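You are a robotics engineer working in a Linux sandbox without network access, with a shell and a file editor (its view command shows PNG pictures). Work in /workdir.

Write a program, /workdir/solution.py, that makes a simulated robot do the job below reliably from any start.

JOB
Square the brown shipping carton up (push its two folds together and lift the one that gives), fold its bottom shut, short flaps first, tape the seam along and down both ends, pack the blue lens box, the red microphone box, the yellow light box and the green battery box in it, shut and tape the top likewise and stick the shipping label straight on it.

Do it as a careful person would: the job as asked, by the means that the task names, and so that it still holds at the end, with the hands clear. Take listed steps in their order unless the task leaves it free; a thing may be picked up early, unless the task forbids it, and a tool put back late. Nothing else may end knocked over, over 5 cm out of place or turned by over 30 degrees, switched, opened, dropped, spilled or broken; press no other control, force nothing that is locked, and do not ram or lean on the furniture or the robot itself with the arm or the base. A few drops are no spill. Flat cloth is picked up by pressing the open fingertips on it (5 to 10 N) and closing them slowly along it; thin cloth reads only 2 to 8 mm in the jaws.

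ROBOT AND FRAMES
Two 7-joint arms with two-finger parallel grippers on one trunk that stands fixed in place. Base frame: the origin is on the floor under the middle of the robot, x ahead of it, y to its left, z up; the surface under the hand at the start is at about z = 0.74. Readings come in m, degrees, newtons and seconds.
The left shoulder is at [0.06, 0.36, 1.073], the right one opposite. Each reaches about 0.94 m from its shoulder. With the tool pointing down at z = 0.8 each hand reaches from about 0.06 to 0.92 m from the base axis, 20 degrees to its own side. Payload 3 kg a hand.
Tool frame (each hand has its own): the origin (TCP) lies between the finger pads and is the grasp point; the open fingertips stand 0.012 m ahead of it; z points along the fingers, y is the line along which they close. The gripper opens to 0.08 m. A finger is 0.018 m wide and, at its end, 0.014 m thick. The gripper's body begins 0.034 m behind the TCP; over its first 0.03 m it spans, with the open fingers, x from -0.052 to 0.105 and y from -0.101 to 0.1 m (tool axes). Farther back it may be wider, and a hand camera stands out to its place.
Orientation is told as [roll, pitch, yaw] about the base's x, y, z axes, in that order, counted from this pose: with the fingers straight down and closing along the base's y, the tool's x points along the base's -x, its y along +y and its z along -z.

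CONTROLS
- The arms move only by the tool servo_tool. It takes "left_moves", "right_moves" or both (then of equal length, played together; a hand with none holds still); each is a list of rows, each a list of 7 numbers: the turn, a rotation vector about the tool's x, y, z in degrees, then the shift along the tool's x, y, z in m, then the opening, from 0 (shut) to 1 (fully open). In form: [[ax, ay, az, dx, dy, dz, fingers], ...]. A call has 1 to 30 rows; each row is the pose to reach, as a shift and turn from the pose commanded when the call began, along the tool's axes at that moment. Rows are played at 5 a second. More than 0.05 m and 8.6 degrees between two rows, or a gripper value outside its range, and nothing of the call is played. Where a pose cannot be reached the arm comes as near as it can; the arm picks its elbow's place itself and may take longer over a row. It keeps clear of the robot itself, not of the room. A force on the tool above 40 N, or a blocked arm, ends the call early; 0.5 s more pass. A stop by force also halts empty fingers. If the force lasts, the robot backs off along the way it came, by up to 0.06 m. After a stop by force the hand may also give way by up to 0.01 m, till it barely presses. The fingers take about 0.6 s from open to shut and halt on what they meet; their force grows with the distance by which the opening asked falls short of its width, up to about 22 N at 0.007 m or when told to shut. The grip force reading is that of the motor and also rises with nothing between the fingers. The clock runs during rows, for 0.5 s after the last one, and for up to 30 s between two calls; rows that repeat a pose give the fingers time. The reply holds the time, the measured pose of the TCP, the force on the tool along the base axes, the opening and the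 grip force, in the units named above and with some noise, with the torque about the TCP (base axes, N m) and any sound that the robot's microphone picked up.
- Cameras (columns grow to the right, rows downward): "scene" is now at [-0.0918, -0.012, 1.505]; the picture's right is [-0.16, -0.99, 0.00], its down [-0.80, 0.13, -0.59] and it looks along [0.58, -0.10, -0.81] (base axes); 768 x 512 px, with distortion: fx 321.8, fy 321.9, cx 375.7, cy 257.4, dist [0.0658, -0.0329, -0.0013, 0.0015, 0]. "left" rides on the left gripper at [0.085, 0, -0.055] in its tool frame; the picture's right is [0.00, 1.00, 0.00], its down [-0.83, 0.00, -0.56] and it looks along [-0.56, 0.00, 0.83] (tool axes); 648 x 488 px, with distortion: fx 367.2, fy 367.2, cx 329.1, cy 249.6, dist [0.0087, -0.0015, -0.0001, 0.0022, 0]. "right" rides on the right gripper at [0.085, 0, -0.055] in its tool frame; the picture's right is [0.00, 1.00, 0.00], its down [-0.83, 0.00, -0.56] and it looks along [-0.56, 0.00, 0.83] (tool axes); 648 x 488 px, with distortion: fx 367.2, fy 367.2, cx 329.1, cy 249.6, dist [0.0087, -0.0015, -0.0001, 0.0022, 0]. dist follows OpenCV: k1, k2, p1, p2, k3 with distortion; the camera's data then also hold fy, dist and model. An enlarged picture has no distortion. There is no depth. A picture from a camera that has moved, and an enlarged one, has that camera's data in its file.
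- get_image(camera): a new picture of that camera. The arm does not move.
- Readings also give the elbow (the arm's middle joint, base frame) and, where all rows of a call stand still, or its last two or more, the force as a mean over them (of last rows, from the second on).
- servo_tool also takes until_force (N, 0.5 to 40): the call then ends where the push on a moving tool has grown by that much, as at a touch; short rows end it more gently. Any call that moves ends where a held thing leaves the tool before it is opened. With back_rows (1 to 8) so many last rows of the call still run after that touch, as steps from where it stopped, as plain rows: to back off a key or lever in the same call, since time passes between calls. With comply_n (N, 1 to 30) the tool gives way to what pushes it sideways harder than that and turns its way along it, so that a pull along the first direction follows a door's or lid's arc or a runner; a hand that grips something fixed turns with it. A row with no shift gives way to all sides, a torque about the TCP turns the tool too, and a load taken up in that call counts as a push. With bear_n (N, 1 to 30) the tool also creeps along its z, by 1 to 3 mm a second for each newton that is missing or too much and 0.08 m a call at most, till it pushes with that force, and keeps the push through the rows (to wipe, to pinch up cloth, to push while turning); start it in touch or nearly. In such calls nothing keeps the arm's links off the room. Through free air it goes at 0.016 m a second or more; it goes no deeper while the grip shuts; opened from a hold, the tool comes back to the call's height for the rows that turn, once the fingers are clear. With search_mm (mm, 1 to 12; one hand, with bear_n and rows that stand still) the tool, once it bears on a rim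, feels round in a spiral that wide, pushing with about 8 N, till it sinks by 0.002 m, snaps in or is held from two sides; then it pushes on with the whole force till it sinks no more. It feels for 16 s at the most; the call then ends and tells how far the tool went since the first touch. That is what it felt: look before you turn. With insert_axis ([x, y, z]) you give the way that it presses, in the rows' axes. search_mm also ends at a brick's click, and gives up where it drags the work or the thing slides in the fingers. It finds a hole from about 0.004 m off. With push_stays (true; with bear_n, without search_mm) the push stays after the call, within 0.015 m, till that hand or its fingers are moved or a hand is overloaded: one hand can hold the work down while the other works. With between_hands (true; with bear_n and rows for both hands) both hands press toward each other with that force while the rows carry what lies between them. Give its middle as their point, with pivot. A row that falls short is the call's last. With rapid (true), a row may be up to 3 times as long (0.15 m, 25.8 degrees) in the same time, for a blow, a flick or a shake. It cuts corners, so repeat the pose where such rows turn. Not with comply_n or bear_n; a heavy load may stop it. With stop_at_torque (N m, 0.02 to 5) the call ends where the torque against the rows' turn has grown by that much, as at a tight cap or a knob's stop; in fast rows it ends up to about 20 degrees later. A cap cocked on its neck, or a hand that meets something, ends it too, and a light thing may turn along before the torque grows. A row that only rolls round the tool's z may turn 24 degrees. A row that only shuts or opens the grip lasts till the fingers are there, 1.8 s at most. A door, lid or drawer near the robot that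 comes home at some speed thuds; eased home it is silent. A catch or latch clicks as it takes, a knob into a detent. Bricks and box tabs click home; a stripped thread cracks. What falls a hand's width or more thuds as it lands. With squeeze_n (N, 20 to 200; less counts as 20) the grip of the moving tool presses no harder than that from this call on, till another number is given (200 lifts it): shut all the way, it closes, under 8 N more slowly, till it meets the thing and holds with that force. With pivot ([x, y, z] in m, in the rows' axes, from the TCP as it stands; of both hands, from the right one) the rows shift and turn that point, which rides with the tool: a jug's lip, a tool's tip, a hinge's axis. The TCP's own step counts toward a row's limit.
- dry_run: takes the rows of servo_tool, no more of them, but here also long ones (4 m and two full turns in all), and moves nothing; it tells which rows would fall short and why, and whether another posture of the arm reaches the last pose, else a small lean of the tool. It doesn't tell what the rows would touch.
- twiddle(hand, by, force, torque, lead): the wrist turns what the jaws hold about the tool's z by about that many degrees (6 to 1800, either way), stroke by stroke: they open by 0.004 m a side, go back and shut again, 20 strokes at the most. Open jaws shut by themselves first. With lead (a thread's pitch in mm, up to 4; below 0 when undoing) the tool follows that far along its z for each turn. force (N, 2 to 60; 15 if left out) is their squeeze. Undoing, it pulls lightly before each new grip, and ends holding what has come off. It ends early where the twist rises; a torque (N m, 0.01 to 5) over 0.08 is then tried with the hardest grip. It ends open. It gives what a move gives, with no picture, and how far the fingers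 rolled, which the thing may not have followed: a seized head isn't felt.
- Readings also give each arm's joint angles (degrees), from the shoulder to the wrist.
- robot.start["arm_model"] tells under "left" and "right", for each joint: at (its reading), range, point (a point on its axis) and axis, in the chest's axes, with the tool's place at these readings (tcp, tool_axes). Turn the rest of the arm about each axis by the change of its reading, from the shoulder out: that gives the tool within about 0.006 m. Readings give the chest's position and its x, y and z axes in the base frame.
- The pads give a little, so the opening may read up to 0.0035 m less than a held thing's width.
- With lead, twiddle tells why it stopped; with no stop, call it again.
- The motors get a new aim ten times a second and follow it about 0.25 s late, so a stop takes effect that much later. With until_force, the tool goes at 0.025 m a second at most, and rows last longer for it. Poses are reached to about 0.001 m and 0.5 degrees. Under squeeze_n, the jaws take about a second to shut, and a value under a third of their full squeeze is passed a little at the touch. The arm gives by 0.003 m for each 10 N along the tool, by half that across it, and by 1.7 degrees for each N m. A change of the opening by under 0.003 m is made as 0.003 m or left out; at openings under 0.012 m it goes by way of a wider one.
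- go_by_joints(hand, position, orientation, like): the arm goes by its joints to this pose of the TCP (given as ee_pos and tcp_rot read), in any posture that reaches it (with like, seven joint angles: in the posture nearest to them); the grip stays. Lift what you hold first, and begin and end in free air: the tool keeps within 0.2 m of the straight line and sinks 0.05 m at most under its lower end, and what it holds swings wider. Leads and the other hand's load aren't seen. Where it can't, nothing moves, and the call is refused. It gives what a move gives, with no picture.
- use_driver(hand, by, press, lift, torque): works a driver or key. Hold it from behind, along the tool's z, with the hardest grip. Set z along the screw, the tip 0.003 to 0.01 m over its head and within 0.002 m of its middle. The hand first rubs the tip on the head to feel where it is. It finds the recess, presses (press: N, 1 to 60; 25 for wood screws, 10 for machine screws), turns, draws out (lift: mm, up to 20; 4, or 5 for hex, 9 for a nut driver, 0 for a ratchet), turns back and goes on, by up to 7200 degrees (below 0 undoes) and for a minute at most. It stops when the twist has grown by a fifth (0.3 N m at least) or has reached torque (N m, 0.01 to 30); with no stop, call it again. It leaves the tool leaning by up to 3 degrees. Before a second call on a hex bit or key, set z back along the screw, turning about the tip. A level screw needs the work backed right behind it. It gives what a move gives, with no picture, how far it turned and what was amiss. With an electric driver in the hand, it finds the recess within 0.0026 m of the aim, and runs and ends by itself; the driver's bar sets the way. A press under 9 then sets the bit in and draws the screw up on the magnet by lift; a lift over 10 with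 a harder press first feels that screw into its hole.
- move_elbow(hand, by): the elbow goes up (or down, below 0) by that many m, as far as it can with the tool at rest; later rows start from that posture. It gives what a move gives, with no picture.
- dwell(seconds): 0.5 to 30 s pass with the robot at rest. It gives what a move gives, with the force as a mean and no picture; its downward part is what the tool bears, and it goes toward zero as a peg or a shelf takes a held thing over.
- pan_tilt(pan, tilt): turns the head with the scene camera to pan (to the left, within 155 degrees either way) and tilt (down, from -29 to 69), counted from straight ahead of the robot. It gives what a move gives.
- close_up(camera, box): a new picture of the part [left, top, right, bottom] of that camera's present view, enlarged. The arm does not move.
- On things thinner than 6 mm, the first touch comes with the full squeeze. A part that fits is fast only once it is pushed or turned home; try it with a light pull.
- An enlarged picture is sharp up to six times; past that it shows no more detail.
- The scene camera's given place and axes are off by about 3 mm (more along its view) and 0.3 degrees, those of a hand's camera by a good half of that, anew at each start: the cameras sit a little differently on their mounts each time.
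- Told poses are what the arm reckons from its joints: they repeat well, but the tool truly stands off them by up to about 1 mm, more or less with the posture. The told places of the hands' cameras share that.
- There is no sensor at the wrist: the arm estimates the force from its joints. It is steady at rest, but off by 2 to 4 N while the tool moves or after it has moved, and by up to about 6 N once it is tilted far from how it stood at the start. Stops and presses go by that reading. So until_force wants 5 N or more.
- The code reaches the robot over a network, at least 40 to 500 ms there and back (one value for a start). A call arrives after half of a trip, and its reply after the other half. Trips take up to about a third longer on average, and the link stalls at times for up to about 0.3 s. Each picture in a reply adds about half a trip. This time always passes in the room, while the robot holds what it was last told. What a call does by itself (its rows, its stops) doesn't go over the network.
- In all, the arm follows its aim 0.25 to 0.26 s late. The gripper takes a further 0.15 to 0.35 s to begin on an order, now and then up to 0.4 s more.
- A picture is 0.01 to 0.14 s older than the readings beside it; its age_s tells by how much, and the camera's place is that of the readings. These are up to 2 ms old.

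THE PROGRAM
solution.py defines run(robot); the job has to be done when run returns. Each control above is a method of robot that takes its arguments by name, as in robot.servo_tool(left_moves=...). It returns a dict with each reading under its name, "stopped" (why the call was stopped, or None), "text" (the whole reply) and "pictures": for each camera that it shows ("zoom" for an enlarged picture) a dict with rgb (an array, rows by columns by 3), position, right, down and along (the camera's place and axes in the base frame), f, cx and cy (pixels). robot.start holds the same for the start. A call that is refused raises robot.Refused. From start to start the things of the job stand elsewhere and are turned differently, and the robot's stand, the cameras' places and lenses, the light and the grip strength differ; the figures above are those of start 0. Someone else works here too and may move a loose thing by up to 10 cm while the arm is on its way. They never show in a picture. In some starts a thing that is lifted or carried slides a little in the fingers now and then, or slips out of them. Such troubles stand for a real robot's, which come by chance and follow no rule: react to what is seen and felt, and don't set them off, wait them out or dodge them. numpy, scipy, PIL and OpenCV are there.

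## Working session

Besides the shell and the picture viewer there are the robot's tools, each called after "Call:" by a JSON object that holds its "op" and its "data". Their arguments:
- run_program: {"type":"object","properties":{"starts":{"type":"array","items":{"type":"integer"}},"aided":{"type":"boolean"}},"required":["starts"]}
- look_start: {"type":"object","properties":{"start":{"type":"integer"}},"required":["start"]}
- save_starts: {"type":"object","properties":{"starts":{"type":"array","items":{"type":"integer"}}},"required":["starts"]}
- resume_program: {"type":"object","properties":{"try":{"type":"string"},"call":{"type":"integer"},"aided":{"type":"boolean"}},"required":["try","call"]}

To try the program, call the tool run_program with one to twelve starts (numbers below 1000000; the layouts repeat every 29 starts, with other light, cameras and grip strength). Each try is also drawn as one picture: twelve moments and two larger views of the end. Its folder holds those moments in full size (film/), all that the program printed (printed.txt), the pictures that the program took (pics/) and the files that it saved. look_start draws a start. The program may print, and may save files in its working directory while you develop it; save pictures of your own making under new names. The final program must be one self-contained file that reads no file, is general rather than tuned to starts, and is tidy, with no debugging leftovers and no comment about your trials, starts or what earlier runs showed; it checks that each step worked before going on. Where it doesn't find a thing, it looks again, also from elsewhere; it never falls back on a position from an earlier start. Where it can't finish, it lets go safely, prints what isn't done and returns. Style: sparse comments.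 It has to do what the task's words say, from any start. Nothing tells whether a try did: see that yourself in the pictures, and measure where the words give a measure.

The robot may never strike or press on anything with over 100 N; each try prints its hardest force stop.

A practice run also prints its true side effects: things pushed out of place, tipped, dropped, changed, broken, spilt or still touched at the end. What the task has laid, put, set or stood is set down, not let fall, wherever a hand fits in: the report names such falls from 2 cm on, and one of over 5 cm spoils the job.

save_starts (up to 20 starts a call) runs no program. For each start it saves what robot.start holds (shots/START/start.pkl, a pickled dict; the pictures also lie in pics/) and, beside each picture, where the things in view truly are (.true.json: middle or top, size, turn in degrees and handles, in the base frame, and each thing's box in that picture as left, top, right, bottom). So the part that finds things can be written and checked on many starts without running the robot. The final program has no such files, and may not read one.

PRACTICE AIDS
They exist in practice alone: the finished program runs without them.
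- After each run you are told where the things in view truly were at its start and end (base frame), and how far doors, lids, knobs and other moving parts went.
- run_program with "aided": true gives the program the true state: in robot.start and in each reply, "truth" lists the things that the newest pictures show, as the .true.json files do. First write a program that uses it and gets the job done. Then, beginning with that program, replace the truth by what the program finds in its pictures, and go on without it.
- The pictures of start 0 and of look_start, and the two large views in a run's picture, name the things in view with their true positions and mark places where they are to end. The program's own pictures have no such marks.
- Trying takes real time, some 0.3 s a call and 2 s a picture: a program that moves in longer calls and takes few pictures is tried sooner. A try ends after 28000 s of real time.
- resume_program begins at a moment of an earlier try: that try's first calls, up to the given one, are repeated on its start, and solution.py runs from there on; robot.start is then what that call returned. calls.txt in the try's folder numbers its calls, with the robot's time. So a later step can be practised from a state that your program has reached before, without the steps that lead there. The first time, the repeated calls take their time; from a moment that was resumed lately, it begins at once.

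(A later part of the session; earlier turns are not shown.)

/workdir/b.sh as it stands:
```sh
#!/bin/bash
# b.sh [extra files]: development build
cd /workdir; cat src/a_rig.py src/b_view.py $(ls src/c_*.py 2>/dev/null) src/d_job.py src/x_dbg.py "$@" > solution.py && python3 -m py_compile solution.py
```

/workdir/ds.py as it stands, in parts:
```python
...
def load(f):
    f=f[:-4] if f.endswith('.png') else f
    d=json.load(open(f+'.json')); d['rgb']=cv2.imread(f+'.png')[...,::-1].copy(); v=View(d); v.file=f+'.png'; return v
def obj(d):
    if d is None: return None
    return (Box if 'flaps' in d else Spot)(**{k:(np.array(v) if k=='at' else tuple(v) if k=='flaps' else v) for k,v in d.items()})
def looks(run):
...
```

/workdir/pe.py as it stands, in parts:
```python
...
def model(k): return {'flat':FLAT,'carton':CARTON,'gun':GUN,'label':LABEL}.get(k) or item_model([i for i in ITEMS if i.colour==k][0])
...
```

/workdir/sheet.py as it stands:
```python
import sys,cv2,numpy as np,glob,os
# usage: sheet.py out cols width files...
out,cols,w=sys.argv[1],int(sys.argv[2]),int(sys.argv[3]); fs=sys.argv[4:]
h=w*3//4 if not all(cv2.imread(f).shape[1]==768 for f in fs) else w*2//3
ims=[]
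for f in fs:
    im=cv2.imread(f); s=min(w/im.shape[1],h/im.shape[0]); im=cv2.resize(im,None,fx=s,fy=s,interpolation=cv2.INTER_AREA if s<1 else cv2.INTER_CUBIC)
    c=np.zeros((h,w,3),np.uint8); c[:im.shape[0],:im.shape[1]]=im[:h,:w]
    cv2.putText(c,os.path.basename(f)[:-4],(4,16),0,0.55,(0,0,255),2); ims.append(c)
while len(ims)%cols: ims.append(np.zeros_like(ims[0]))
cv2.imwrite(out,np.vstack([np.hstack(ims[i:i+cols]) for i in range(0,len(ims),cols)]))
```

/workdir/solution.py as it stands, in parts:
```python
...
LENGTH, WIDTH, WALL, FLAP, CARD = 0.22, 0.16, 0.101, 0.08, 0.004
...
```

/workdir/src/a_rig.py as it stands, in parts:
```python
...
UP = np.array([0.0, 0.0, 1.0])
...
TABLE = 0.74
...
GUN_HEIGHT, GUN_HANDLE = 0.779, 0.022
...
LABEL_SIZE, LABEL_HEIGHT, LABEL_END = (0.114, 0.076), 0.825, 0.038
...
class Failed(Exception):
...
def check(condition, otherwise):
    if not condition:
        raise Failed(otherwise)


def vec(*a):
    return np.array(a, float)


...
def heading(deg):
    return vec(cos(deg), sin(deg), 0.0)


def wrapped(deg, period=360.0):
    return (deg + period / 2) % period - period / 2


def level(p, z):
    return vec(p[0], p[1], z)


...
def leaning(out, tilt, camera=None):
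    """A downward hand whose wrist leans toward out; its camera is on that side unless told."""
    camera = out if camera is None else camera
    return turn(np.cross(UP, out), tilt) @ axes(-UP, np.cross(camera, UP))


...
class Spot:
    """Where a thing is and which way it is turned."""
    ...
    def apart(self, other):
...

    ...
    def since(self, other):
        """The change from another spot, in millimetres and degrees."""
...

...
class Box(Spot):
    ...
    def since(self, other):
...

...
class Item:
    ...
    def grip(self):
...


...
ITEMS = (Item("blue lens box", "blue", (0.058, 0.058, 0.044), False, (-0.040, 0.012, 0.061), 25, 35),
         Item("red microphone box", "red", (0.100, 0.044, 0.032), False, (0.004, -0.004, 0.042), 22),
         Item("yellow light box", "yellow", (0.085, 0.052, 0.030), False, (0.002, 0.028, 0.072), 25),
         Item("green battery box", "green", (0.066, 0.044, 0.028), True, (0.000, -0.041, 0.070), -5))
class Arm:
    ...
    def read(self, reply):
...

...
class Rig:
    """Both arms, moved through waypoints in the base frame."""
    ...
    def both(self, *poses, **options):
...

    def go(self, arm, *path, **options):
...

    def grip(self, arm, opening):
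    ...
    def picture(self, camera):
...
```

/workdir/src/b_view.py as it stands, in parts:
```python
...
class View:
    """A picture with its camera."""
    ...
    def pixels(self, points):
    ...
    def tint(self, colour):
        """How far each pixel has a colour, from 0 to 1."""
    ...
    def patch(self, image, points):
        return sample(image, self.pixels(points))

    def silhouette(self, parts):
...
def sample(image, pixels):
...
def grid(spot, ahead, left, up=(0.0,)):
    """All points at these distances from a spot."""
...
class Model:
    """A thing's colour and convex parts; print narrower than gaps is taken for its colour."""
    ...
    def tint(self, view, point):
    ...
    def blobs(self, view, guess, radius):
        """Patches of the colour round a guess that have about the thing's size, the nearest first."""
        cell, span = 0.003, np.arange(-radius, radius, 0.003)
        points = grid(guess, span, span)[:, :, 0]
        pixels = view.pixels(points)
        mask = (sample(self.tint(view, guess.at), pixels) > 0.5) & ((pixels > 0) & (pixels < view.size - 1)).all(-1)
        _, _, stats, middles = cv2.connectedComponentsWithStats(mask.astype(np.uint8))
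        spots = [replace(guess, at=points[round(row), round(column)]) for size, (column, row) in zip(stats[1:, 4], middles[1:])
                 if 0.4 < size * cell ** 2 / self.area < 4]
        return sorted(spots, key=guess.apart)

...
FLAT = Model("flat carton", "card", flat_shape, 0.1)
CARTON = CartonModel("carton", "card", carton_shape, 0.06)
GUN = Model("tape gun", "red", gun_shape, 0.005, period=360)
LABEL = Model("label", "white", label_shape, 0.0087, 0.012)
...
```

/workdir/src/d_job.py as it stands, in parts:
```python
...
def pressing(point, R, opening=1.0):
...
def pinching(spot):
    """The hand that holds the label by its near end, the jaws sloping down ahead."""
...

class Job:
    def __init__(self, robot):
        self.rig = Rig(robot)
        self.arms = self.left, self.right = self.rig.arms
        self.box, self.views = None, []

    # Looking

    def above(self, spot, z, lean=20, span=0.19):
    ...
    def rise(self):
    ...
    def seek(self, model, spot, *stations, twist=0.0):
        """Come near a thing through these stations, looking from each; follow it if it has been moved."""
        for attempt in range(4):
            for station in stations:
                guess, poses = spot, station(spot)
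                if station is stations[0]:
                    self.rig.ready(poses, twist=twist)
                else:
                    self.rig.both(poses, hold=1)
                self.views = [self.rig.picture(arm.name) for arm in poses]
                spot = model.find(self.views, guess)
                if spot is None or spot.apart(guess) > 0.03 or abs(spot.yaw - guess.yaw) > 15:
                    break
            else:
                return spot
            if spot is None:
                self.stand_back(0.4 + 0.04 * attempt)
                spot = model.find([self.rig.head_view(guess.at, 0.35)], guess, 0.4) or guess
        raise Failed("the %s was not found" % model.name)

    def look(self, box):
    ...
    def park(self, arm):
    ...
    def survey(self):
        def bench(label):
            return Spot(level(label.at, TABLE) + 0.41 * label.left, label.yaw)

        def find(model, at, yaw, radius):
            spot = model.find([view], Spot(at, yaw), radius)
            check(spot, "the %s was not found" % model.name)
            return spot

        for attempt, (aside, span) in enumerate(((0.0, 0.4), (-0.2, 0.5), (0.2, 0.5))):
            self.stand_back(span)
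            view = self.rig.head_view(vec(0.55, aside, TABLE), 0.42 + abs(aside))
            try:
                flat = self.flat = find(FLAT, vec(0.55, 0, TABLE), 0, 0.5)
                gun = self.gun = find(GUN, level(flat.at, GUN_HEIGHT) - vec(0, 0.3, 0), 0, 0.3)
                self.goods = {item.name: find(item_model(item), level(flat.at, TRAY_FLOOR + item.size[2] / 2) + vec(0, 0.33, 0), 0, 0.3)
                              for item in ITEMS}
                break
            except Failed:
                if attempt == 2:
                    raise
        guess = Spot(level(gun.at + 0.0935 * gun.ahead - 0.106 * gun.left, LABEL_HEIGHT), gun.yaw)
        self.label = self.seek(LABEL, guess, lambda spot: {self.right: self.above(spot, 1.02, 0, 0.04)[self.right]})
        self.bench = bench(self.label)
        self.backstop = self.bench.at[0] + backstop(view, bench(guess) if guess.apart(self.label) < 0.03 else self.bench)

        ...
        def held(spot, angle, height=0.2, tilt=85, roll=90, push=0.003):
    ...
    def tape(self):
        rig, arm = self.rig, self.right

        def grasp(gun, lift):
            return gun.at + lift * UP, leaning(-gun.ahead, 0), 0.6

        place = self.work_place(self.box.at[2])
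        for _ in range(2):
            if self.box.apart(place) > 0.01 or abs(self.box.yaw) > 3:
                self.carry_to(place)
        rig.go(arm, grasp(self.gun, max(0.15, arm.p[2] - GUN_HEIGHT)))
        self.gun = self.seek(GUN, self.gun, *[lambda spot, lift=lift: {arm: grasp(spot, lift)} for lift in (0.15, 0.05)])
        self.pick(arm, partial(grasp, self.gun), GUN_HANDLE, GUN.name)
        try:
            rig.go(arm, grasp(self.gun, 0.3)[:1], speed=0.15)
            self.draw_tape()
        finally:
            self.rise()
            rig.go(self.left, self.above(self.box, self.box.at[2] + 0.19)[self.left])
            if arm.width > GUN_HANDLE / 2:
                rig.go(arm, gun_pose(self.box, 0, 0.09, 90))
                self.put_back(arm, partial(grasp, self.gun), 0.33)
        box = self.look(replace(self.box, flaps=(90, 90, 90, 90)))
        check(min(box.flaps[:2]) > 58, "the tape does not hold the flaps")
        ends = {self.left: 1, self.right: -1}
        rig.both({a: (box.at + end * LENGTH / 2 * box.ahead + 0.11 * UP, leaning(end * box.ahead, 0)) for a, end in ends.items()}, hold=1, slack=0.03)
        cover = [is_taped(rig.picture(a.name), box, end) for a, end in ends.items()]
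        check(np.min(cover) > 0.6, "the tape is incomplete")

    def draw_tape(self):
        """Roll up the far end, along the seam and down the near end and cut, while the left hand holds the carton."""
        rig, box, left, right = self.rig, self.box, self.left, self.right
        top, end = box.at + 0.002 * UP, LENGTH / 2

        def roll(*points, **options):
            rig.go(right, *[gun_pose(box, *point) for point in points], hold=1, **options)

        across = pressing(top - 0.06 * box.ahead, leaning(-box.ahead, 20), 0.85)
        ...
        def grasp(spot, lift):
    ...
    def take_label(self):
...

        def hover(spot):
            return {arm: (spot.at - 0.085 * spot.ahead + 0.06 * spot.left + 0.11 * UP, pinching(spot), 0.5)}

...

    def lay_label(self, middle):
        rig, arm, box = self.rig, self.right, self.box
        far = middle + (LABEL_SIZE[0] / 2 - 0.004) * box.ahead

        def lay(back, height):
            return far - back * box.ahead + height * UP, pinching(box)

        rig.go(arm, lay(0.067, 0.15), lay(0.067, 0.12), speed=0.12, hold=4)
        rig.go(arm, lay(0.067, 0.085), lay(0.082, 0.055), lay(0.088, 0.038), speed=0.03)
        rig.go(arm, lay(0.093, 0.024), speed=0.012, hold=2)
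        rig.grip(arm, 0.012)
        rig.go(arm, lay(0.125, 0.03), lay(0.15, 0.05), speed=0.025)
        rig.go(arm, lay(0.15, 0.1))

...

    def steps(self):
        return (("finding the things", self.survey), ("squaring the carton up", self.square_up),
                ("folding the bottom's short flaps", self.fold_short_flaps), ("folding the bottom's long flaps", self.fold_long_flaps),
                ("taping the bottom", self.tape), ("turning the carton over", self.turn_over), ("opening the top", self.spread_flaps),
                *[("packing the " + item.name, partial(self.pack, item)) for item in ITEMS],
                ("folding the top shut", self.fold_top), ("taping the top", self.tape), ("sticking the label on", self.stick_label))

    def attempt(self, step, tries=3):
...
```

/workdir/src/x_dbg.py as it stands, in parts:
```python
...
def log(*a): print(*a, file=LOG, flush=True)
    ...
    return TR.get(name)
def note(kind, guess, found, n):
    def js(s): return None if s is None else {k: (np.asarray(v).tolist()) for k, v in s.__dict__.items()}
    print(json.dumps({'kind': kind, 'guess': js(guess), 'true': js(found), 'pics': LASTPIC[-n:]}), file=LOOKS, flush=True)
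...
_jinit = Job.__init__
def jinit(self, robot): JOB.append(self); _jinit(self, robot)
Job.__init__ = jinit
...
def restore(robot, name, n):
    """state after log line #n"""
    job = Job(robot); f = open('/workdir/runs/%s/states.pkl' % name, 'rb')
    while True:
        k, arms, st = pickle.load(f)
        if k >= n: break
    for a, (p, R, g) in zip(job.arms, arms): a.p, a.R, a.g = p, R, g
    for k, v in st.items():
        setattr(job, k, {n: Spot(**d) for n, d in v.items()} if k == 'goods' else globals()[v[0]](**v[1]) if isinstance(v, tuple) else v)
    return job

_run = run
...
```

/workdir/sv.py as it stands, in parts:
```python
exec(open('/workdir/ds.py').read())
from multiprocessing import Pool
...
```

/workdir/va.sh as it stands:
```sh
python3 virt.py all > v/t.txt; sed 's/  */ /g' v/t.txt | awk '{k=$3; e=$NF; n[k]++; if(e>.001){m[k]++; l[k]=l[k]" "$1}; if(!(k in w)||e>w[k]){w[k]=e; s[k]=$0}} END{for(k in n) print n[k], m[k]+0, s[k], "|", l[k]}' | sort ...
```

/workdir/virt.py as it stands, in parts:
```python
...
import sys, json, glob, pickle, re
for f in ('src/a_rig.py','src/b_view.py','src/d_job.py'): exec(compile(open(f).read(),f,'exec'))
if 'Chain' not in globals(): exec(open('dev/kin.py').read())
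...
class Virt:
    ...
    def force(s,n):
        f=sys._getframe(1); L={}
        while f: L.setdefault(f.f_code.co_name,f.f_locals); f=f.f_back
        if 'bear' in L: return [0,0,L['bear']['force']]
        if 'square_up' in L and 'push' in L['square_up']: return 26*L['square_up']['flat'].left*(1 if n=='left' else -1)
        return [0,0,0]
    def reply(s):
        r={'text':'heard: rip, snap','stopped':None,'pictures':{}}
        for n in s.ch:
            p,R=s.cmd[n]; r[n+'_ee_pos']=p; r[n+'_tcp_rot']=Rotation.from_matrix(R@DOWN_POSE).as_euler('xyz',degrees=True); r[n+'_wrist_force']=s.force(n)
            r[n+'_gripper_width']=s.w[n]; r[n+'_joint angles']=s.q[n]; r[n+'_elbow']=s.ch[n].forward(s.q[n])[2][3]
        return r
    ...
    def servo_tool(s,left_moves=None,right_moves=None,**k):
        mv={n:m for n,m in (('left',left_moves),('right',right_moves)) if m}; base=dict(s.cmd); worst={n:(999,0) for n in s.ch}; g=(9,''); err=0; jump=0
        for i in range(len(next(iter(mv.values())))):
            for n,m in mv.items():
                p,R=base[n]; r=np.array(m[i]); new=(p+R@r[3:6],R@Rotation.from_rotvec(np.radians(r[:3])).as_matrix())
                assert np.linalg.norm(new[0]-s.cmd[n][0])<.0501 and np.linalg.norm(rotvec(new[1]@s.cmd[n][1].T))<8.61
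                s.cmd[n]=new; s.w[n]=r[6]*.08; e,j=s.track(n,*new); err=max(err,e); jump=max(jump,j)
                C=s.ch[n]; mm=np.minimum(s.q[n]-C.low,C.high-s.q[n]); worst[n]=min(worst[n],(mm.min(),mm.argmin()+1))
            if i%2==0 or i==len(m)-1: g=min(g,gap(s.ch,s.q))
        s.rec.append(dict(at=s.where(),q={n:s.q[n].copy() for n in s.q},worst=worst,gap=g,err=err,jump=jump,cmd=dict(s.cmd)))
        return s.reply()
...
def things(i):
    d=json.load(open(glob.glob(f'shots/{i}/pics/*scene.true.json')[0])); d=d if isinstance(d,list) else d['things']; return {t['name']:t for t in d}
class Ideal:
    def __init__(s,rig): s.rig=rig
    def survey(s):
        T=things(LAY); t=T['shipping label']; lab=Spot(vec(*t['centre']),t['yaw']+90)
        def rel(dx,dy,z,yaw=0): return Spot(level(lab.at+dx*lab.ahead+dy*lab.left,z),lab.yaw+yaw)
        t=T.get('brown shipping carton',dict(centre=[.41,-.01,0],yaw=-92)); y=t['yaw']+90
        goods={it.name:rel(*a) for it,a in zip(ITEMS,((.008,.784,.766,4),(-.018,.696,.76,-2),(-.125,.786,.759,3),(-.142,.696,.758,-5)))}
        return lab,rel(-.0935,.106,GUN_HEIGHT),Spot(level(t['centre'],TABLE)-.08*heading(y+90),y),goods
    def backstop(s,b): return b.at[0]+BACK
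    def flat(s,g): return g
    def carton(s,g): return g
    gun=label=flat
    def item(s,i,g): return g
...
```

```bash
cd /workdir; python3 - <<'E'
s=open('src/b_view.py').read()
s=s.replace('''        return sample(image, self.pixels(points))
''','''        pixels = self.pixels(points)
        return sample(image, pixels) * ((pixels > 0) & (pixels < self.size - 1)).all(-1)
''')
s=s.replace('''        pixels = view.pixels(points)
        mask = (sample(self.tint(view, guess.at), pixels) > 0.5) & ((pixels > 0) & (pixels < view.size - 1)).all(-1)
''','''        mask = view.patch(self.tint(view, guess.at), points) > 0.5
''')
open('src/b_view.py','w').write(s)
s=open('src/d_job.py').read()
def rep(old,new,n=1):
    global s
    assert s.count(old)==n,(s.count(old),old)
    s=s.replace(old,new)
def between(a,b,new):
    global s
    i=s.index(a); j=s.index(b,i) if b else len(s); s=s[:i]+new+s[j:]
rep('''        finally:
            self.rise()
''','''        except Failed:
            rig.both({a: (a.p + 0.12 * UP,) for a in self.arms}, speed=0.05, may_stop=True)
            raise
        finally:
''')
rep("self.box, self.views = None, []","self.box = None")
rep('''                self.views = [self.rig.picture(arm.name) for arm in poses]
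                spot = model.find(self.views, guess)
''','''                views = [self.rig.picture(arm.name) for arm in poses]
                spot = model.find(views, guess)
''')
rep('''            else:
                return spot
''','''            else:
                if model is CARTON:
                    self.views = views
                return spot
''')
rep('''class Job:''','''def watching(spot):
    """The hand that looks at the label, ready to pinch it."""
    return spot.at - 0.085 * spot.ahead + 0.06 * spot.left + 0.11 * UP, pinching(spot), 0.5


class Job:''')
between('''
        def hover(spot):''','        bend =','''        rig.go(arm, (self.box.at + 0.19 * UP - 0.06 * self.box.left, pinching(self.box), 0.5), (watching(self.label)[0] + 0.03 * UP,))
        label = self.label = self.seek(LABEL, self.label, lambda spot: {arm: watching(spot)})
''')
between('    def lay_label(self','    def steps','''    def lay_label(self):
        rig, arm, box = self.rig, self.right, self.box
        place = Spot(box.at + 0.002 * UP - 0.04 * box.left - 0.03 * box.ahead, box.yaw)
        far = place.at + (LABEL_SIZE[0] / 2 - 0.004) * box.ahead

        def lay(back, height):
            return far - back * box.ahead + height * UP, pinching(box)

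        self.park(self.left)
        self.take_label()
        for lowest in (0.024, 0.022):
            rig.go(arm, (*lay(0.067, 0.15), 0.0), lay(0.067, 0.12), speed=0.12, hold=4)
            rig.go(arm, lay(0.067, 0.085), lay(0.082, 0.055), lay(0.088, 0.038), speed=0.03)
            rig.go(arm, lay(0.093, lowest), speed=0.012, hold=2, may_stop=True)
            rig.grip(arm, 0.012)
            rig.go(arm, lay(0.125, 0.03), lay(0.15, 0.05), speed=0.025)
            rig.go(arm, lay(0.15, 0.11), watching(place), hold=1)
            label = LABEL.find([rig.picture(arm.name)], place, 0.0)
            if label and label.apart(place) < 0.04:
                self.label = label
                return
        raise Failed("the label is not on the carton")

    def press_label(self):
        rig, arm, middle = self.rig, self.right, self.label.at
        R = leaning(-self.label.left, 0)
        self.park(self.left)
        rig.go(arm, (middle + 0.1 * UP, R, 1.0))
        for opening in (1.0, 0.52, 0.0):
            rig.go(arm, pressing(middle + 0.008 * UP, R, opening), speed=0.08, hold=3)
            rig.go(arm, pressing(middle - 0.003 * UP, R, opening), (None,), pressing(middle + 0.008 * UP, R, opening), speed=0.012, may_stop=True)
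        rig.go(arm, (middle + 0.12 * UP,))
        box = self.look(self.box)
        label = LABEL.find(self.views, self.label, 0.0)
        check(label and abs(wrapped(label.yaw - box.yaw, 90)) < 8, "the label is not straight on the carton")

''')
rep('''("taping the top", self.tape), ("sticking the label on", self.stick_label))''','''("taping the top", self.tape),
                ("laying the label on", self.lay_label), ("pressing the label down", self.press_label))''')
open('src/d_job.py','w').write(s)

s=open('virt.py').read()
between('class Ideal:','BACKS=','''def ideal(m,views,guess,radius=0):
    if sys._getframe(1).f_code.co_name!='find' and not (m is LABEL and guess.at[2]<.83): return guess
    T=things(LAY); t=T['shipping label']; lab=Spot(vec(*t['centre']),t['yaw']+90)
    def rel(dx,dy,z,yaw=0): return Spot(level(lab.at+dx*lab.ahead+dy*lab.left,z),lab.yaw+yaw)
    t=T.get('brown shipping carton',dict(centre=[.41,-.01,0],yaw=-92)); y=t['yaw']+90
    goods={it.name:rel(*a) for it,a in zip(ITEMS,((.008,.784,.766,4),(-.018,.696,.76,-2),(-.125,.786,.759,3),(-.142,.696,.758,-5)))}
    return dict(goods,**{'label':lab,'tape gun':rel(-.0935,.106,GUN_HEIGHT),'flat carton':Spot(level(t['centre'],TABLE)-.08*heading(y+90),y)})[m.name]
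Model.find=ideal; Rig.picture=Rig.head_view=lambda *a:None; check=lambda *a:None; is_taped=lambda *a:1; is_packed=lambda *a:False; backstop=lambda *a:BACK; BACK=.18
''')
rep("if 'square_up' in L and 'push' in L['square_up']: return 26*L['square_up']['flat']","if 'open_up' in L and 'push' in L['open_up']: return 26*L['open_up']['flat']")
rep("s.w[n]=r[6]*.08;","s.w[n]=r[6]*.08 or s.held(n);")
rep("    def reply(s):","""    def held(s,n):
        f=sys._getframe(1)
        while f and f.f_code.co_name!='pick': f=f.f_back
        return f.f_locals['width'] if f else s.w[n]
    def reply(s):""")
open('virt.py','w').write(s)

s=open('src/x_dbg.py').read()
between("def note(kind","CAM_AT,",'''RIG = []
def true_of(m, guess):
    rig = RIG[0]
    if m is FLAT:
        t = T(rig, 'C'); y = t['yaw'] + 90; return Spot(level(t['centre'], TABLE) - 0.08 * heading(y + 90), y)
    if m is GUN:
        t = T(rig, 'red tape gun'); y = t['yaw']; return Spot(level(t['centre'], GUN_HEIGHT) - 0.0335 * heading(y) - 0.0176 * heading(y + 90), y)
    if m is LABEL:
        t = T(rig, 'shipping label'); return Spot(vec(*t['centre']), t['yaw'] + 90)
    if m is CARTON:
        t = T(rig, 'C'); w = T(rig, 'C back wall'); return Spot(level((vec(*t['centre']) + vec(*w['centre'])) / 2, guess.at[2]), guess.yaw + wrapped(t['yaw'] - guess.yaw, 180))
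    t = T(rig, m.name); return Spot(vec(*t['centre']), wrapped(t['yaw'], 90))
def js(s): return None if s is None else {k: (np.asarray(v).tolist()) for k, v in s.__dict__.items()}
_find = Model.find
def find(self, views, guess, *a):
    r = _find(self, views, guess, *a)
    try: t = true_of(self, guess)
    except Exception: t = None
    print(json.dumps({'kind': self.name, 'guess': js(guess), 'found': js(r), 'true': js(t), 'score': self.score, 'pics': [v.n for v in views]}), file=LOOKS, flush=True)
    log('   SEE %s %.2f' % (self.name, self.score), 'NONE' if r is None else 'from guess %s err %s %s' % (Spot.since(r, guess).round(), t and Spot.since(r, t).round(1), (np.round(r.flaps), round(r.shear, 1)) if self is CARTON else ''))
    return r
Model.find = find
_vinit = View.__init__
def vinit(self, p): _vinit(self, p); self.n = LASTPIC[-1] if LASTPIC else None
View.__init__ = vinit
_taped = is_taped
def is_taped(*a): r = _taped(*a); log('   TAPE', np.round(r, 2)); return r
_packed = is_packed
def is_packed(*a): r = _packed(*a); log('   PACKED', a[2].colour, r); return r
_finit = Failed.__init__
def finit(self, *a): _finit(self, *a); log('   FAILED', *a); print('failed:', *a)
Failed.__init__ = finit

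''')
rep("def jinit(self, robot): JOB.append(self); _jinit(self, robot)","def jinit(self, robot): JOB.append(self); _jinit(self, robot); RIG.append(self.rig)")
rep("    return job\n","    job.views = [job.rig.picture(a.name) for a in job.arms][:0]\n    return job\n")
rep("    job.views = [job.rig.picture(a.name) for a in job.arms][:0]\n","")
open('src/x_dbg.py','w').write(s)
E
./b.sh && time ./va.sh | head -40
```

```text
bash: ./va.sh: Permission denied

real	0m0.002s
user	0m0.002s
sys	0m0.000s
```

```bash
cd /workdir; time bash va.sh | head -40
```

```text
3 0 0 -0.01 draw_tape:419 L[68,7,-41,144,73,37,-125] R[12,16,11,127,106,75,35] m L10/q4 R999/q0 gap 0.034 hand-hand jump 35 err 0.0002 | 
15 0 0 -0.01 draw_tape:423 L[68,16,-38,140,84,39,-132] R[40,5,8,169,138,85,-55] m L999/q0 R1/q4 gap 0.132 wrist-hand jump 6 err 0.0002 | 
1 0 18 -0.01 draw_tape:426 L[34,-6,-5,152,65,33,-116] R[58,-21,-2,169,142,64,-24] m L999/q0 R1/q4 gap 0.139 wrist-hand jump 2 err 0.0001 | 
1 0 18 -0.01 draw_tape:429 L[34,-6,-5,152,65,33,-116] R[62,-38,-6,161,129,44,12] m L999/q0 R2/q4 gap 0.104 fore2-hand jump 4 err 0.0000 | 
1 0 23 -0.01 fold_top:290 L[56,25,-6,124,-9,27,59] R[6,44,22,90,-2,77,-153] m L47/q4 R54/q2 gap 0.019 j7-fore2 jump 2 err 0.0002 | 
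2 0 6 -0.01 fold_top:291 L[54,8,-2,122,-2,48,54] R[5,28,24,93,0,81,-152] m L50/q4 R56/q7 gap 0.018 j7-fore2 jump 4 err 0.0000 | 
2 0 6 -0.01 open_up:194 L[35,-2,2,157,23,21,-78] R[-37,-22,61,167,59,34,-116] m L17/q4 R4/q4 gap 0.198 fore2-fore2 jump 42 err 0.0001 | 
2 0 1 -0.01 pack:450 L[-38,-42,32,167,31,56,-128] R[21,-31,-11,152,17,56,-88] m L2/q4 R999/q0 gap 0.447 fore2-fore2 jump 10 err 0.0001 | 
29 0 0 -0.01 park:83 L[4,-23,-8,144,19,61,-103] R[12,-2,40,139,2,42,51] m L29/q4 R999/q0 gap -0.010 fore2-j7 jump 4 err 0.0000 | 
1 0 14 -0.01 pick:355 L[-19,13,26,169,30,-1,-120] R[15,-20,-12,142,19,58,-97] m L2/q4 R999/q0 gap 0.507 fore2-fore2 jump 2 err 0.0000 | 
1 0 14 -0.01 pick:360 L[-20,3,27,171,31,7,-119] R[15,-20,-12,142,19,58,-97] m L2/q4 R999/q0 gap 0.509 fore2-fore2 jump 3 err 0.0000 | 
1 0 6 -0.01 put_back:364 L[-101,24,121,141,-2,44,-68] R[49,10,-46,162,33,13,-25] m L999/q0 R9/q4 gap 0.236 hand-hand jump 39 err 0.0001 | 
1 0 6 -0.01 put_back:367 L[-101,24,121,141,-2,44,-68] R[40,-37,-47,159,-33,53,24] m L999/q0 R10/q4 gap 0.411 hand-fore2 jump 49 err 0.0001 | 
1 0 8 -0.01 put_in:467 Jl 0.051 L[3,4,35,129,2,44,-54] R[7,-20,0,142,24,57,-96] m L999/q0 R999/q0 gap 0.170 fore2-fore2 jump 0 err 0.0000 | 
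10 0 14 -0.01 seek:62 L[-14,-23,19,173,24,32,-112] R[15,-20,-12,142,19,58,-97] m L1/q4 R999/q0 gap 0.491 fore2-fore2 jump 16 err 0.0002 | 
3 0 1 -0.01 seek:64 L[-36,-2,33,171,29,12,-126] R[21,-31,-11,152,17,56,-88] m L2/q4 R999/q0 gap 0.482 fore2-fore2 jump 11 err 0.0002 | 
5 0 18 -0.01 stand_up:213 L[28,37,-32,108,75,123,-60] R[54,-21,-54,173,109,67,-78] m L53/q2 R1/q4 gap 0.420 hand-hand jump 75 err 0.0002 | 
29 0 2 -0.01 take_by_walls:315 L[13,0,-5,135,64,58,-124] R[3,2,13,133,67,52,-121] m L38/q4 R33/q4 gap -0.007 fore2-j7 jump 16 err 0.0002 | 
58 0 0 -0.01 tape:396 L[36,19,-4,99,2,62,-149] R[25,-6,24,131,3,54,47] m L41/q4 R34/q4 gap -0.033 fore2-j7 jump 10 err 0.0000 | 
real	0m37.329s
user	1m7.254s
sys	0m0.111s
```

```bash
cd /workdir; python3 - <<'E'
s=open('src/d_job.py').read()
a=s.index("        ends = {self.left: 1, self.right: -1}"); b=s.index("    def draw_tape")
s=s[:a]+'''        for arm, end in zip(self.arms, (1, -1)):
            home = arm.p, arm.R
            rig.go(arm, (box.at + end * LENGTH / 2 * box.ahead + 0.11 * UP, leaning(end * box.ahead, 0)), hold=1, slack=0.03)
            view = rig.picture(arm.name)
            rig.go(arm, home, slack=0.03)
            check(min(is_taped(view, box, end)) > 0.6, "the tape is incomplete")

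'''+s[b:]
s=s.replace("        rig, arm = self.rig, self.right\n\n        def grasp(gun, lift):","        rig, arm = self.rig, self.right\n\n        def grasp(gun, lift):")
s=s.replace('''        box = self.look(replace(self.box, flaps=(90, 90, 90, 90)))
        check(min(box''','''        self.inspect_tape()

    def inspect_tape(self):
        rig, box = self.rig, self.look(replace(self.box, flaps=(90, 90, 90, 90)))
        check(min(box''')
open('src/d_job.py','w').write(s)
E
bash va.sh | grep -E "inspect|park|walls|take_label"
```

```text
multiprocessing.pool.RemoteTraceback: 
"""
Traceback (most recent call last):
  File "/workdir/virt.py", line 91, in flagged
    return ['%d %.2f '%a+show(r).replace(', ',',') for r in simulate(*a) if min(w[0] for w in r['worst'].values())<MM or r['gap'][0]<GG or r['err']>.001 or r['jump']>35 or ' J' in r['at'] and float(r['at'].split()[-1])>.05]
                                                            ~~~~~~~~^^^^
  File "/workdir/virt.py", line 87, in simulate
    for name,step in job.steps(): step()
                                  ~~~~^^
  File "src/d_job.py", line 393, in tape
    self.inspect_tape()
    ~~~~~~~~~~~~~~~~~^^
  File "src/d_job.py", line 403, in inspect_tape
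    check(min(is_taped(view, box, end)) > 0.6, "the tape is incomplete")
          ~~~^^^^^^^^^^^^^^^^^^^^^^^^^^
TypeError: 'int' object is not iterable
"""

The above exception was the direct cause of the following exception:

Traceback (most recent call last):
  File "/workdir/virt.py", line 97, in <module>
    for L in P.map(flagged,[(i,-.005) for i in range(29)]):
             ~~~~~^^^^^^^^^^^^^^^^^^^^^^^^^^^^^^^^^^^^^^^^
TypeError: 'int' object is not iterable
```

```bash
cd /workdir; sed -i 's/is_taped=lambda \*a:1;/is_taped=lambda *a:(1,);/' virt.py; bash va.sh | grep -E "inspect|park|walls|take_label"; ./b.sh
```

```text
1 0 0 -0.01 take_label:482 L[7,-23,-11,145,18,61,-102] R[-14,-29,25,171,-81,41,7] m L999/q0 R2/q4 gap 0.143 fore2-j7 jump 12 err 0.0001 | 
```

Call:
{"op": "run_program", "data": {"starts": [59,76], "aided": true}}

```text
start 59: the program ran to its end; ended at 402 s after 195 calls; force stops 0; side effects: none; picture: runs/048_start59/film.png
truly, at the start (base frame, m): brown shipping carton middle [0.439, 0.19, 0.742], turned -83.0 degrees; blue lens box middle [0.508, 0.487, 0.766], turned -86.0 degrees; brown shipping carton inside top [0.394, 0.185, 0.823], turned -83.0 degrees; red microphone box middle [0.482, 0.399, 0.76], turned -2.0 degrees; yellow light box middle [0.375, 0.489, 0.759], turned 3.0 degrees; green battery box middle [0.358, 0.399, 0.758], turned -5.0 degrees; shipping label middle [0.5, -0.297, 0.825], turned -90.0 degrees; brown shipping carton back wall middle [0.458, 0.031, 0.751], turned to 178.0 degrees (shut 90.0, open 0.0); brown shipping carton back top flap middle [0.549, 0.042, 0.751], turned to 0.0 degrees (shut 90.0, open 0.0); brown shipping carton back bottom flap middle [0.367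, 0.02, 0.751], turned to 0.0 degrees (shut 90.0, open 0.0); shallow goods tray middle [0.43, 0.445, 0.747], turned -90.0 degrees; brown shipping carton front top flap middle [0.529, 0.201, 0.742], turned to 0.0 degrees (shut 90.0, open 0.0); brown shipping carton left wall middle [0.435, 0.22, 0.748], turned to 2.0 degrees (shut 90.0, open 0.0); brown shipping carton left top flap middle [0.522, 0.231, 0.748], turned to 0.0 degrees (shut 90.0, open 0.0); brown shipping carton front bottom flap middle [0.348, 0.179, 0.742], turned to 0.0 degrees (shut 90.0, open 0.0); brown shipping carton left bottom flap middle [0.348, 0.209, 0.748], turned to 0.0 degrees (shut 90.0, open 0.0)
truly, at the end (base frame, m): brown shipping carton middle [0.482, 0.156, 0.871], turned -179.0 degrees; blue lens box middle [0.508, 0.487, 0.766], turned -86.0 degrees; brown shipping carton inside top [0.483, 0.074, 0.916], turned -179.0 degrees; red microphone box middle [0.482, 0.399, 0.76], turned -2.0 degrees; yellow light box middle [0.375, 0.489, 0.759], turned 3.0 degrees; green battery box middle [0.358, 0.399, 0.758], turned -5.0 degrees; shipping label middle [0.5, -0.297, 0.825], turned -90.0 degrees; brown shipping carton back bottom flap middle [0.477, 0.033, 0.922], turned to 90.3 degrees (shut 90.0, open 0.0); brown shipping carton front bottom flap middle [0.482, 0.115, 0.922], turned to 90.3 degrees (shut 90.0, open 0.0); brown shipping carton back wall middle [0.477, -0.008, 0.871], turned to 92.4 degrees (shut 90.0, open 0.0); brown shipping carton right bottom flap middle [0.408, 0.072, 0.917], turned to 91.9 degrees (shut 90.0, open 0.0); brown shipping carton left bottom flap middle [0.551, 0.076, 0.916], turned to 93.0 degrees (shut 90.0, open 0.0); brown shipping carton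 right wall middle [0.368, 0.073, 0.871], turned to 87.6 degrees (shut 90.0, open 0.0); brown shipping carton left wall middle [0.591, 0.075, 0.871], turned to 87.6 degrees (shut 90.0, open 0.0); red tape gun middle [0.444, -0.172, 0.779], turned -1.0 degrees; brown shipping carton back top flap middle [0.477, -0.007, 0.78], turned to 0.9 degrees (shut 90.0, open 0.0)
truly, parts that move: brown shipping carton back wall turns from 90 (shut) to 0 (open) degrees: 178 at the start, 45 to 178 on the way, 92.4 at the end; brown shipping carton back top flap turns from 90 (shut) to 0 (open) degrees: 0 at the start, -0.2 to 0.9 on the way, 0.9 at the end; brown shipping carton back bottom flap turns from 90 (shut) to 0 (open) degrees: 0 at the start, 0 to 90.4 on the way, 90.3 at the end; brown shipping carton front top flap turns from 90 (shut) to 0 (open) degrees: 0 at the start, 0 to 1.7 on the way, 0.9 at the end; brown shipping carton left wall turns from 90 (shut) to 0 (open) degrees: 2 at the start, 2 to 135 on the way, 87.6 at the end; brown shipping carton left top flap turns from 90 (shut) to 0 (open) degrees: 0 at the start, 0 to 0 on the way, 0 at the end; brown shipping carton front bottom flap turns from 90 (shut) to 0 (open) degrees: 0 at the start, 0 to 90.4 on the way, 90.3 at the end; brown shipping carton left bottom flap turns from 90 (shut) to 0 (open) degrees: 0 at the start, 0 to 172 on the way, 93 at the end
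failed: the tape is incomplete
failed: the tape is incomplete
failed: the tape is incomplete
Stopped: the tape is incomplete. Not done: taping the bottom, turning the carton over, opening the top, packing the blue lens box, packing the red microphone box, packing the yellow light box, packing the green battery box, folding the top shut, taping the top, laying the label on, pressing the label down.

start 76: the program ran to its end; ended at 458 s after 197 calls; force stops 0; side effects: none; picture: runs/048_start76/film.png
truly, at the start (base frame, m): brown shipping carton middle [0.448, 0.054, 0.742], turned -86.0 degrees; blue lens box middle [0.524, 0.366, 0.766], turned -87.0 degrees; brown shipping carton inside top [0.404, 0.051, 0.823], turned -86.0 degrees; red microphone box middle [0.497, 0.278, 0.76], turned -3.0 degrees; yellow light box middle [0.391, 0.37, 0.759], turned 2.0 degrees; green battery box middle [0.373, 0.28, 0.758], turned -6.0 degrees; shipping label middle [0.504, -0.418, 0.825], turned -91.0 degrees; shallow goods tray middle [0.446, 0.325, 0.747], turned -91.0 degrees; brown shipping carton back top flap middle [0.551, -0.099, 0.751], turned to 0.0 degrees (shut 90.0, open 0.0); brown shipping carton back wall middle [0.46, -0.106, 0.751], turned to 178.0 degrees (shut 90.0, open 0.0); red tape gun middle [0.445, -0.293, 0.779], turned -1.0 degrees; brown shipping carton back bottom flap middle [0.369, -0.112, 0.751], turned to 0.0 degrees (shut 90.0, open 0.0); brown shipping carton front top flap middle [0.539, 0.06, 0.742], turned to 0.0 degrees (shut 90.0, open 0.0); brown shipping carton left top flap middle [0.533, 0.09, 0.748], turned to 0.0 degrees (shut 90.0, open 0.0); brown shipping carton left wall middle [0.446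, 0.084, 0.748], turned to 2.0 degrees (shut 90.0, open 0.0); carton leaflet middle [0.781, 0.048, 0.873], turned -108.0 degrees
truly, at the end (base frame, m): brown shipping carton middle [0.448, 0.116, 0.871], turned -179.0 degrees; blue lens box middle [0.524, 0.366, 0.766], turned -87.0 degrees; brown shipping carton inside top [0.45, 0.034, 0.916], turned -179.0 degrees; red microphone box middle [0.497, 0.278, 0.76], turned -3.0 degrees; yellow light box middle [0.391, 0.37, 0.759], turned 2.0 degrees; green battery box middle [0.373, 0.28, 0.758], turned -6.0 degrees; shipping label middle [0.504, -0.418, 0.825], turned -91.0 degrees; brown shipping carton front bottom flap middle [0.449, 0.075, 0.922], turned to 90.4 degrees (shut 90.0, open 0.0); brown shipping carton back bottom flap middle [0.444, -0.007, 0.922], turned to 90.3 degrees (shut 90.0, open 0.0); brown shipping carton back wall middle [0.445, -0.048, 0.871], turned to 92.4 degrees (shut 90.0, open 0.0); brown shipping carton left bottom flap middle [0.518, 0.037, 0.915], turned to 93.9 degrees (shut 90.0, open 0.0); brown shipping carton right bottom flap middle [0.376, 0.031, 0.916], turned to 92.8 degrees (shut 90.0, open 0.0); brown shipping carton left wall middle [0.559, 0.036, 0.871], turned to 87.6 degrees (shut 90.0, open 0.0); brown shipping carton right wall middle [0.335, 0.031, 0.871], turned to 87.6 degrees (shut 90.0, open 0.0); brown shipping carton front top flap middle [0.448, 0.115, 0.78], turned to 0.4 degrees (shut 90.0, open 0.0); brown shipping carton back top flap middle [0.445, -0.047, 0.78], turned to 1.1 degrees (shut 90.0, open 0.0)
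truly, parts that move: brown shipping carton back top flap turns from 90 (shut) to 0 (open) degrees: 0 at the start, -0.4 to 2.2 on the way, 1.1 at the end; brown shipping carton back wall turns from 90 (shut) to 0 (open) degrees: 178 at the start, 45 to 178 on the way, 92.4 at the end; brown shipping carton back bottom flap turns from 90 (shut) to 0 (open) degrees: 0 at the start, 0 to 90.4 on the way, 90.3 at the end; brown shipping carton front top flap turns from 90 (shut) to 0 (open) degrees: 0 at the start, -0.2 to 2 on the way, 0.4 at the end; brown shipping carton left top flap turns from 90 (shut) to 0 (open) degrees: 0 at the start, 0 to 0 on the way, 0 at the end; brown shipping carton left wall turns from 90 (shut) to 0 (open) degrees: 2 at the start, 2 to 135 on the way, 87.6 at the end; brown shipping carton right top flap turns from 90 (shut) to 0 (open) degrees: -0 at the start, -0 to -0 on the way, 0 at the end; brown shipping carton right bottom flap turns from 90 (shut) to 0 (open) degrees: -0 at the start, -0 to 172 on the way, 92.8 at the end
failed: the tape is incomplete
failed: the tape is incomplete
failed: the tape is incomplete
Stopped: the tape is incomplete. Not done: taping the bottom, turning the carton over, opening the top, packing the blue lens box, packing the red microphone box, packing the yellow light box, packing the green battery box, folding the top shut, taping the top, laying the label on, pressing the label down.
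```

```bash
cd /workdir; for r in 048_start59 048_start76; do grep -E "SEE|TAPE|FAILED" runs/$r/log.txt | head -22 | cut -c1-130; done; ls runs/048_start59/pics | grep -v json | tr '\n' ' ' | cut -c1-700
```

```text
   SEE flat carton 0.99 from guess [-105.  109.    7.] err [-3.5 -2.   0.3] 
   SEE tape gun 0.93 from guess [-45.   1.   0.] err [-6.5  0.2  0. ] 
   SEE blue lens box 0.98 from guess [57. 46.  3.] err [-5.5 -2.8 -0.6] 
   SEE red microphone box 0.91 from guess [ 33. -42.  -2.] err [-3.3 -2.2  0.1] 
   SEE yellow light box 0.88 from guess [-73.  49.   3.] err [-3.2 -1.5 -0.4] 
   SEE green battery box 0.88 from guess [-91. -41.  -5.] err [-3.3 -1.8 -0.3] 
   SEE label 0.96 from guess [ 7. -0.  0.] err [0.2 0.3 0. ] 
   SEE flat carton 0.89 from guess [ 4.  4. -0.] err [ 0.3  2.2 -0.2] 
   SEE flat carton 0.95 from guess [ 8. -0. -0.] err [1.3 2.2 0. ] 
   SEE carton 0.91 from guess [-1.  3. -1.] err [1.2 0.8 1.2] (array([0., 6., 0., 0.]), np.float64(1.6))
   SEE carton 0.89 from guess [1. 1. 1.] err [1.5 0.7 0.7] (array([ 0,  0, 93, 93]), np.float64(-2.0))
   SEE carton 0.89 from guess [-1.  4.  0.] err [ 2.8 -0.5 -0.3] (array([43, 48, 90, 90]), np.float64(-4.0))
   SEE carton 0.91 from guess [-0. -0. -0.] err [ 2.1 -0.4 -0.3] (array([43, 48, 90, 90]), np.float64(-3.6))
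   SEE tape gun 0.93 from guess [ 4.  1. -0.] err [-2.8  1.4 -0.1] 
   SEE tape gun 0.82 from guess [ 0.  0. -0.] err [-2.3  1.6 -0.4] 
   SEE carton 0.91 from guess [-0.  2.  0.] err [1.8 0.9 0. ] (array([90, 90, 90, 90]), np.float64(-3.2))
   TAPE [1.   0.12]
   FAILED the tape is incomplete
   SEE carton 0.91 from guess [-0.  0. -0.] err [ 1.5  1.  -0.1] (array([90, 90, 90, 90]), np.float64(-3.1))
   SEE tape gun 0.93 from guess [ 4.  0. -1.] err [-2.6  0.3  0. ] 
   SEE tape gun 0.82 from guess [ 0.  0. -0.] err [-2.4  0.8 -0.1] 
   SEE carton 0.89 from guess [ 1. -0.  0.] err [1.4 1.3 0.2] (array([90, 90, 90, 90]), np.float64(-2.9))
   SEE flat carton 1.00 from guess [-92. -26.   4.] err [4.9 0.2 0.2] 
   SEE tape gun 0.95 from guess [-45.  17.  -1.] err [ 1.8  1.2 -0.1] 
   SEE blue lens box 0.96 from guess [69. 66.  3.] err [ 3.4  4.7 -0.4] 
   SEE red microphone box 0.86 from guess [ 43. -22.  -2.] err [4.6 4.8 0.6] 
   SEE yellow light box 0.88 from guess [-63.  71.   2.] err [4.4 5.3 0.2] 
   SEE green battery box 0.88 from guess [-82. -20.  -6.] err [3.4 4.4 0.1] 
   SEE label 0.96 from guess [ 1. -2.  0.] err [ 1.2 -0.2  0.1] 
   SEE flat carton 0.86 from guess [-3. -2. -0.] err [ 1.8 -2.2 -0. ] 
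   SEE flat carton 0.99 from guess [ 7. -0.  0.] err [ 2.  -1.4  0.2] 
   SEE carton 0.95 from guess [-2. -2. -2.] err [ 2.8 -1.6 -0. ] (array([0., 0., 0., 0.]), np.float64(2.9))
   SEE carton 0.94 from guess [1. 0. 1.] err [ 2.2 -1.3 -0.3] (array([ 0,  0, 93, 93]), np.float64(-1.3))
   SEE carton 0.91 from guess [-1.  3. -0.] err [ 1.8 -3.  -0.5] (array([43, 43, 90, 90]), np.float64(-2.8))
   SEE carton 0.96 from guess [ 0. -3. -0.] err [ 0.9 -2.3 -0.2] (array([43, 43, 90, 90]), np.float64(-2.7))
   SEE tape gun 0.91 from guess [-3. -0.  0.] err [-1.4  1.1  0.2] 
   SEE tape gun 0.82 from guess [ 3. -1. -0.] err [ 1.6  0.5 -0.1] 
   SEE carton 0.87 from guess [2. 0. 0.] err [ 1.5 -2.  -0.9] (array([90, 90, 90, 90]), np.float64(-2.2))
   TAPE [1. 0.]
   FAILED the tape is incomplete
   SEE carton 0.87 from guess [-0.  0. -0.] err [ 1.4 -1.7 -1. ] (array([90, 90, 90, 90]), np.float64(-2.1))
   SEE tape gun 0.92 from guess [-2.  0.  0.] err [-1.5 -0.1  0.2] 
   SEE tape gun 0.81 from guess [ 2. -0. -0.] err [ 0.9 -0.2 -0. ] 
   SEE carton 0.87 from guess [ 2. -0.  0.] err [ 0.9 -0.9 -0.5] (array([90, 90, 90, 90]), np.float64(-2.2))
000_left.png 000_right.png 000_scene.png 005_scene.png 006_zoom.png 009_right.png 012_left.png 013_right.png 023_left.png 024_right.png 046_left.png 047_right.png 056_left.png 057_right.png 063_left.png 064_right.png 078_left.png 080_right.png 085_right.png 087_right.png 126_left.png 127_right.png 129_left.png 133_left.png 134_right.png 139_right.png 141_right.png 178_left.png 179_right.png 182_left.png 186_left.png 187_right.png 191_right.png 193_right.png 228_left.png 229_right.png 231_left.png 
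```

```bash
cd /workdir; python3 sheet.py v/a.png 2 648 runs/048_start59/pics/129_left.png runs/048_start59/pics/231_left.png $(ls runs/048_start76/pics/*left.png | sed -n '9p;$p')
```

```text
(no output)
```

View /workdir/v/a.png

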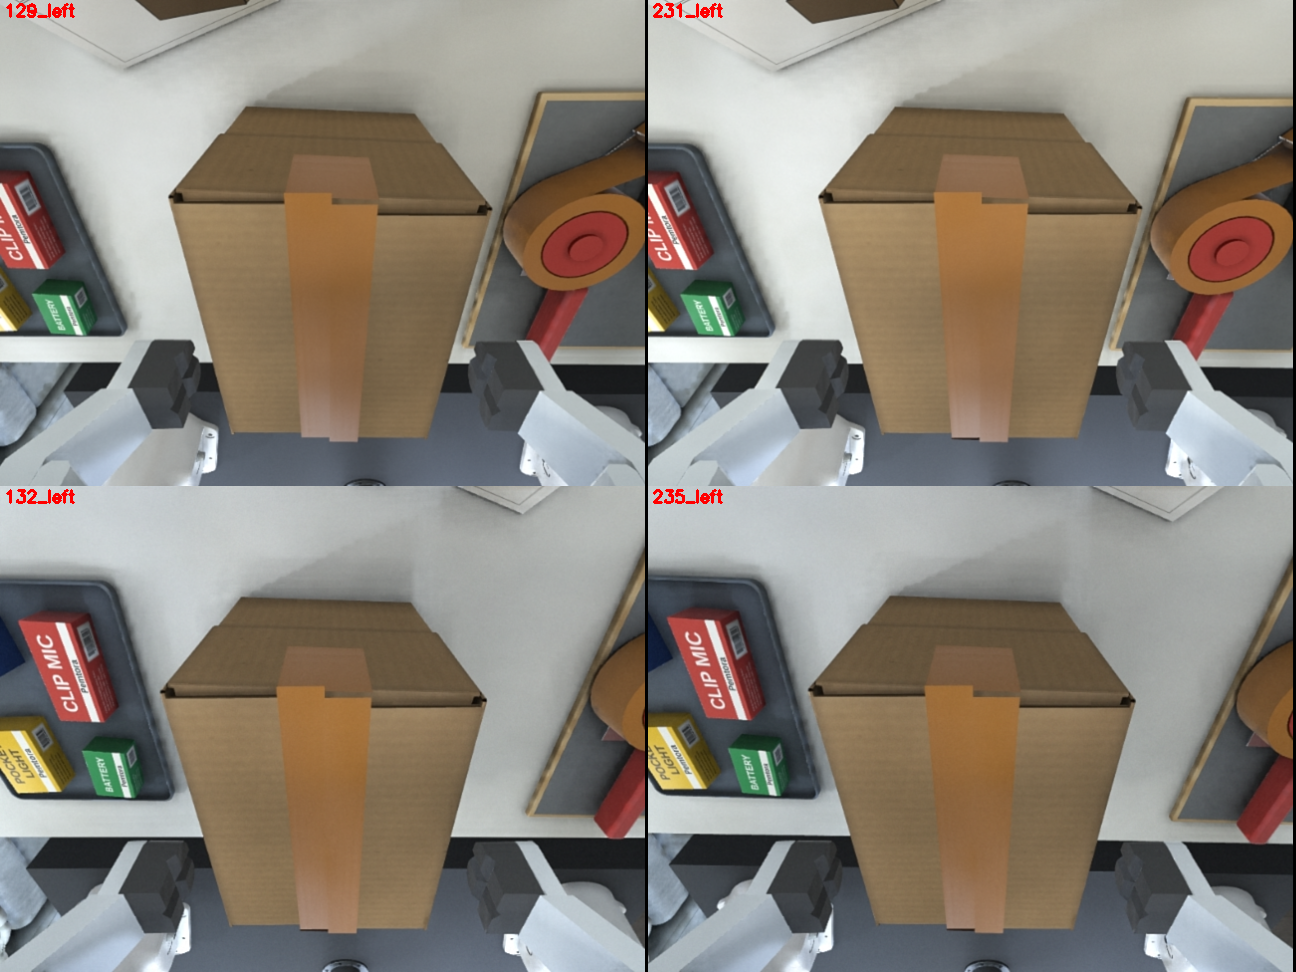

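```bash
cd /workdir; cat >> ds.py <<'E'
def pic(run,n,cam):
    """picture taken at log line #n"""
    fs=sorted(glob.glob('/workdir/runs/%s/pics/*.png'%run)); fs=[f for f in fs if '/000_' not in f]
    return fs
def seen(run): return [json.loads(l) for l in open('/workdir/runs/%s/looks.jsonl'%run)]
E
python3 - <<'E'
exec(open('/workdir/ds.py').read())
for run,f in (('048_start59','129_left'),('048_start76','132_left')):
    b=[obj(d['found']) for d in seen(run) if d['kind']=='carton' and d['found']['flaps'][0]>80][0]; v=load('/workdir/runs/%s/pics/%s.png'%(run,f))
    L=np.log(v.rgb+6.)
    for ahead,up in ((vec(0,.05,.1),(0.002,)),(vec(.112),-np.arange(.01,.09,.01))):
        s,r=(np.stack([np.median(v.patch(L[...,c],grid(b,ahead,left,up)),1).ravel() for c in range(3)],1) for left in ((-0.014, -0.007, 0.007, 0.014), (-0.05, -0.04, 0.04, 0.05)))
        print((s-r).round(2).tolist())
E
```

```text
[[0.08, -0.04, -0.08], [0.05, -0.11, -0.26], [0.06, -0.11, -0.36]]
[[0.25, 0.11, -0.05], [0.18, 0.1, 0.11], [0.18, 0.11, 0.14], [0.19, 0.12, 0.17], [0.18, 0.12, 0.16], [0.19, 0.15, 0.22], [0.02, -0.0, 0.01], [-0.01, -0.01, -0.01]]
[[0.12, -0.02, -0.11], [0.12, -0.04, -0.25], [0.07, -0.1, -0.44]]
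[[0.16, 0.07, 0.05], [0.17, 0.09, 0.08], [0.18, 0.11, 0.11], [0.15, 0.08, 0.1], [0.18, 0.11, 0.15], [-0.0, -0.01, -0.01], [-0.02, -0.02, -0.02], [-0.02, -0.02, -0.02]]
```

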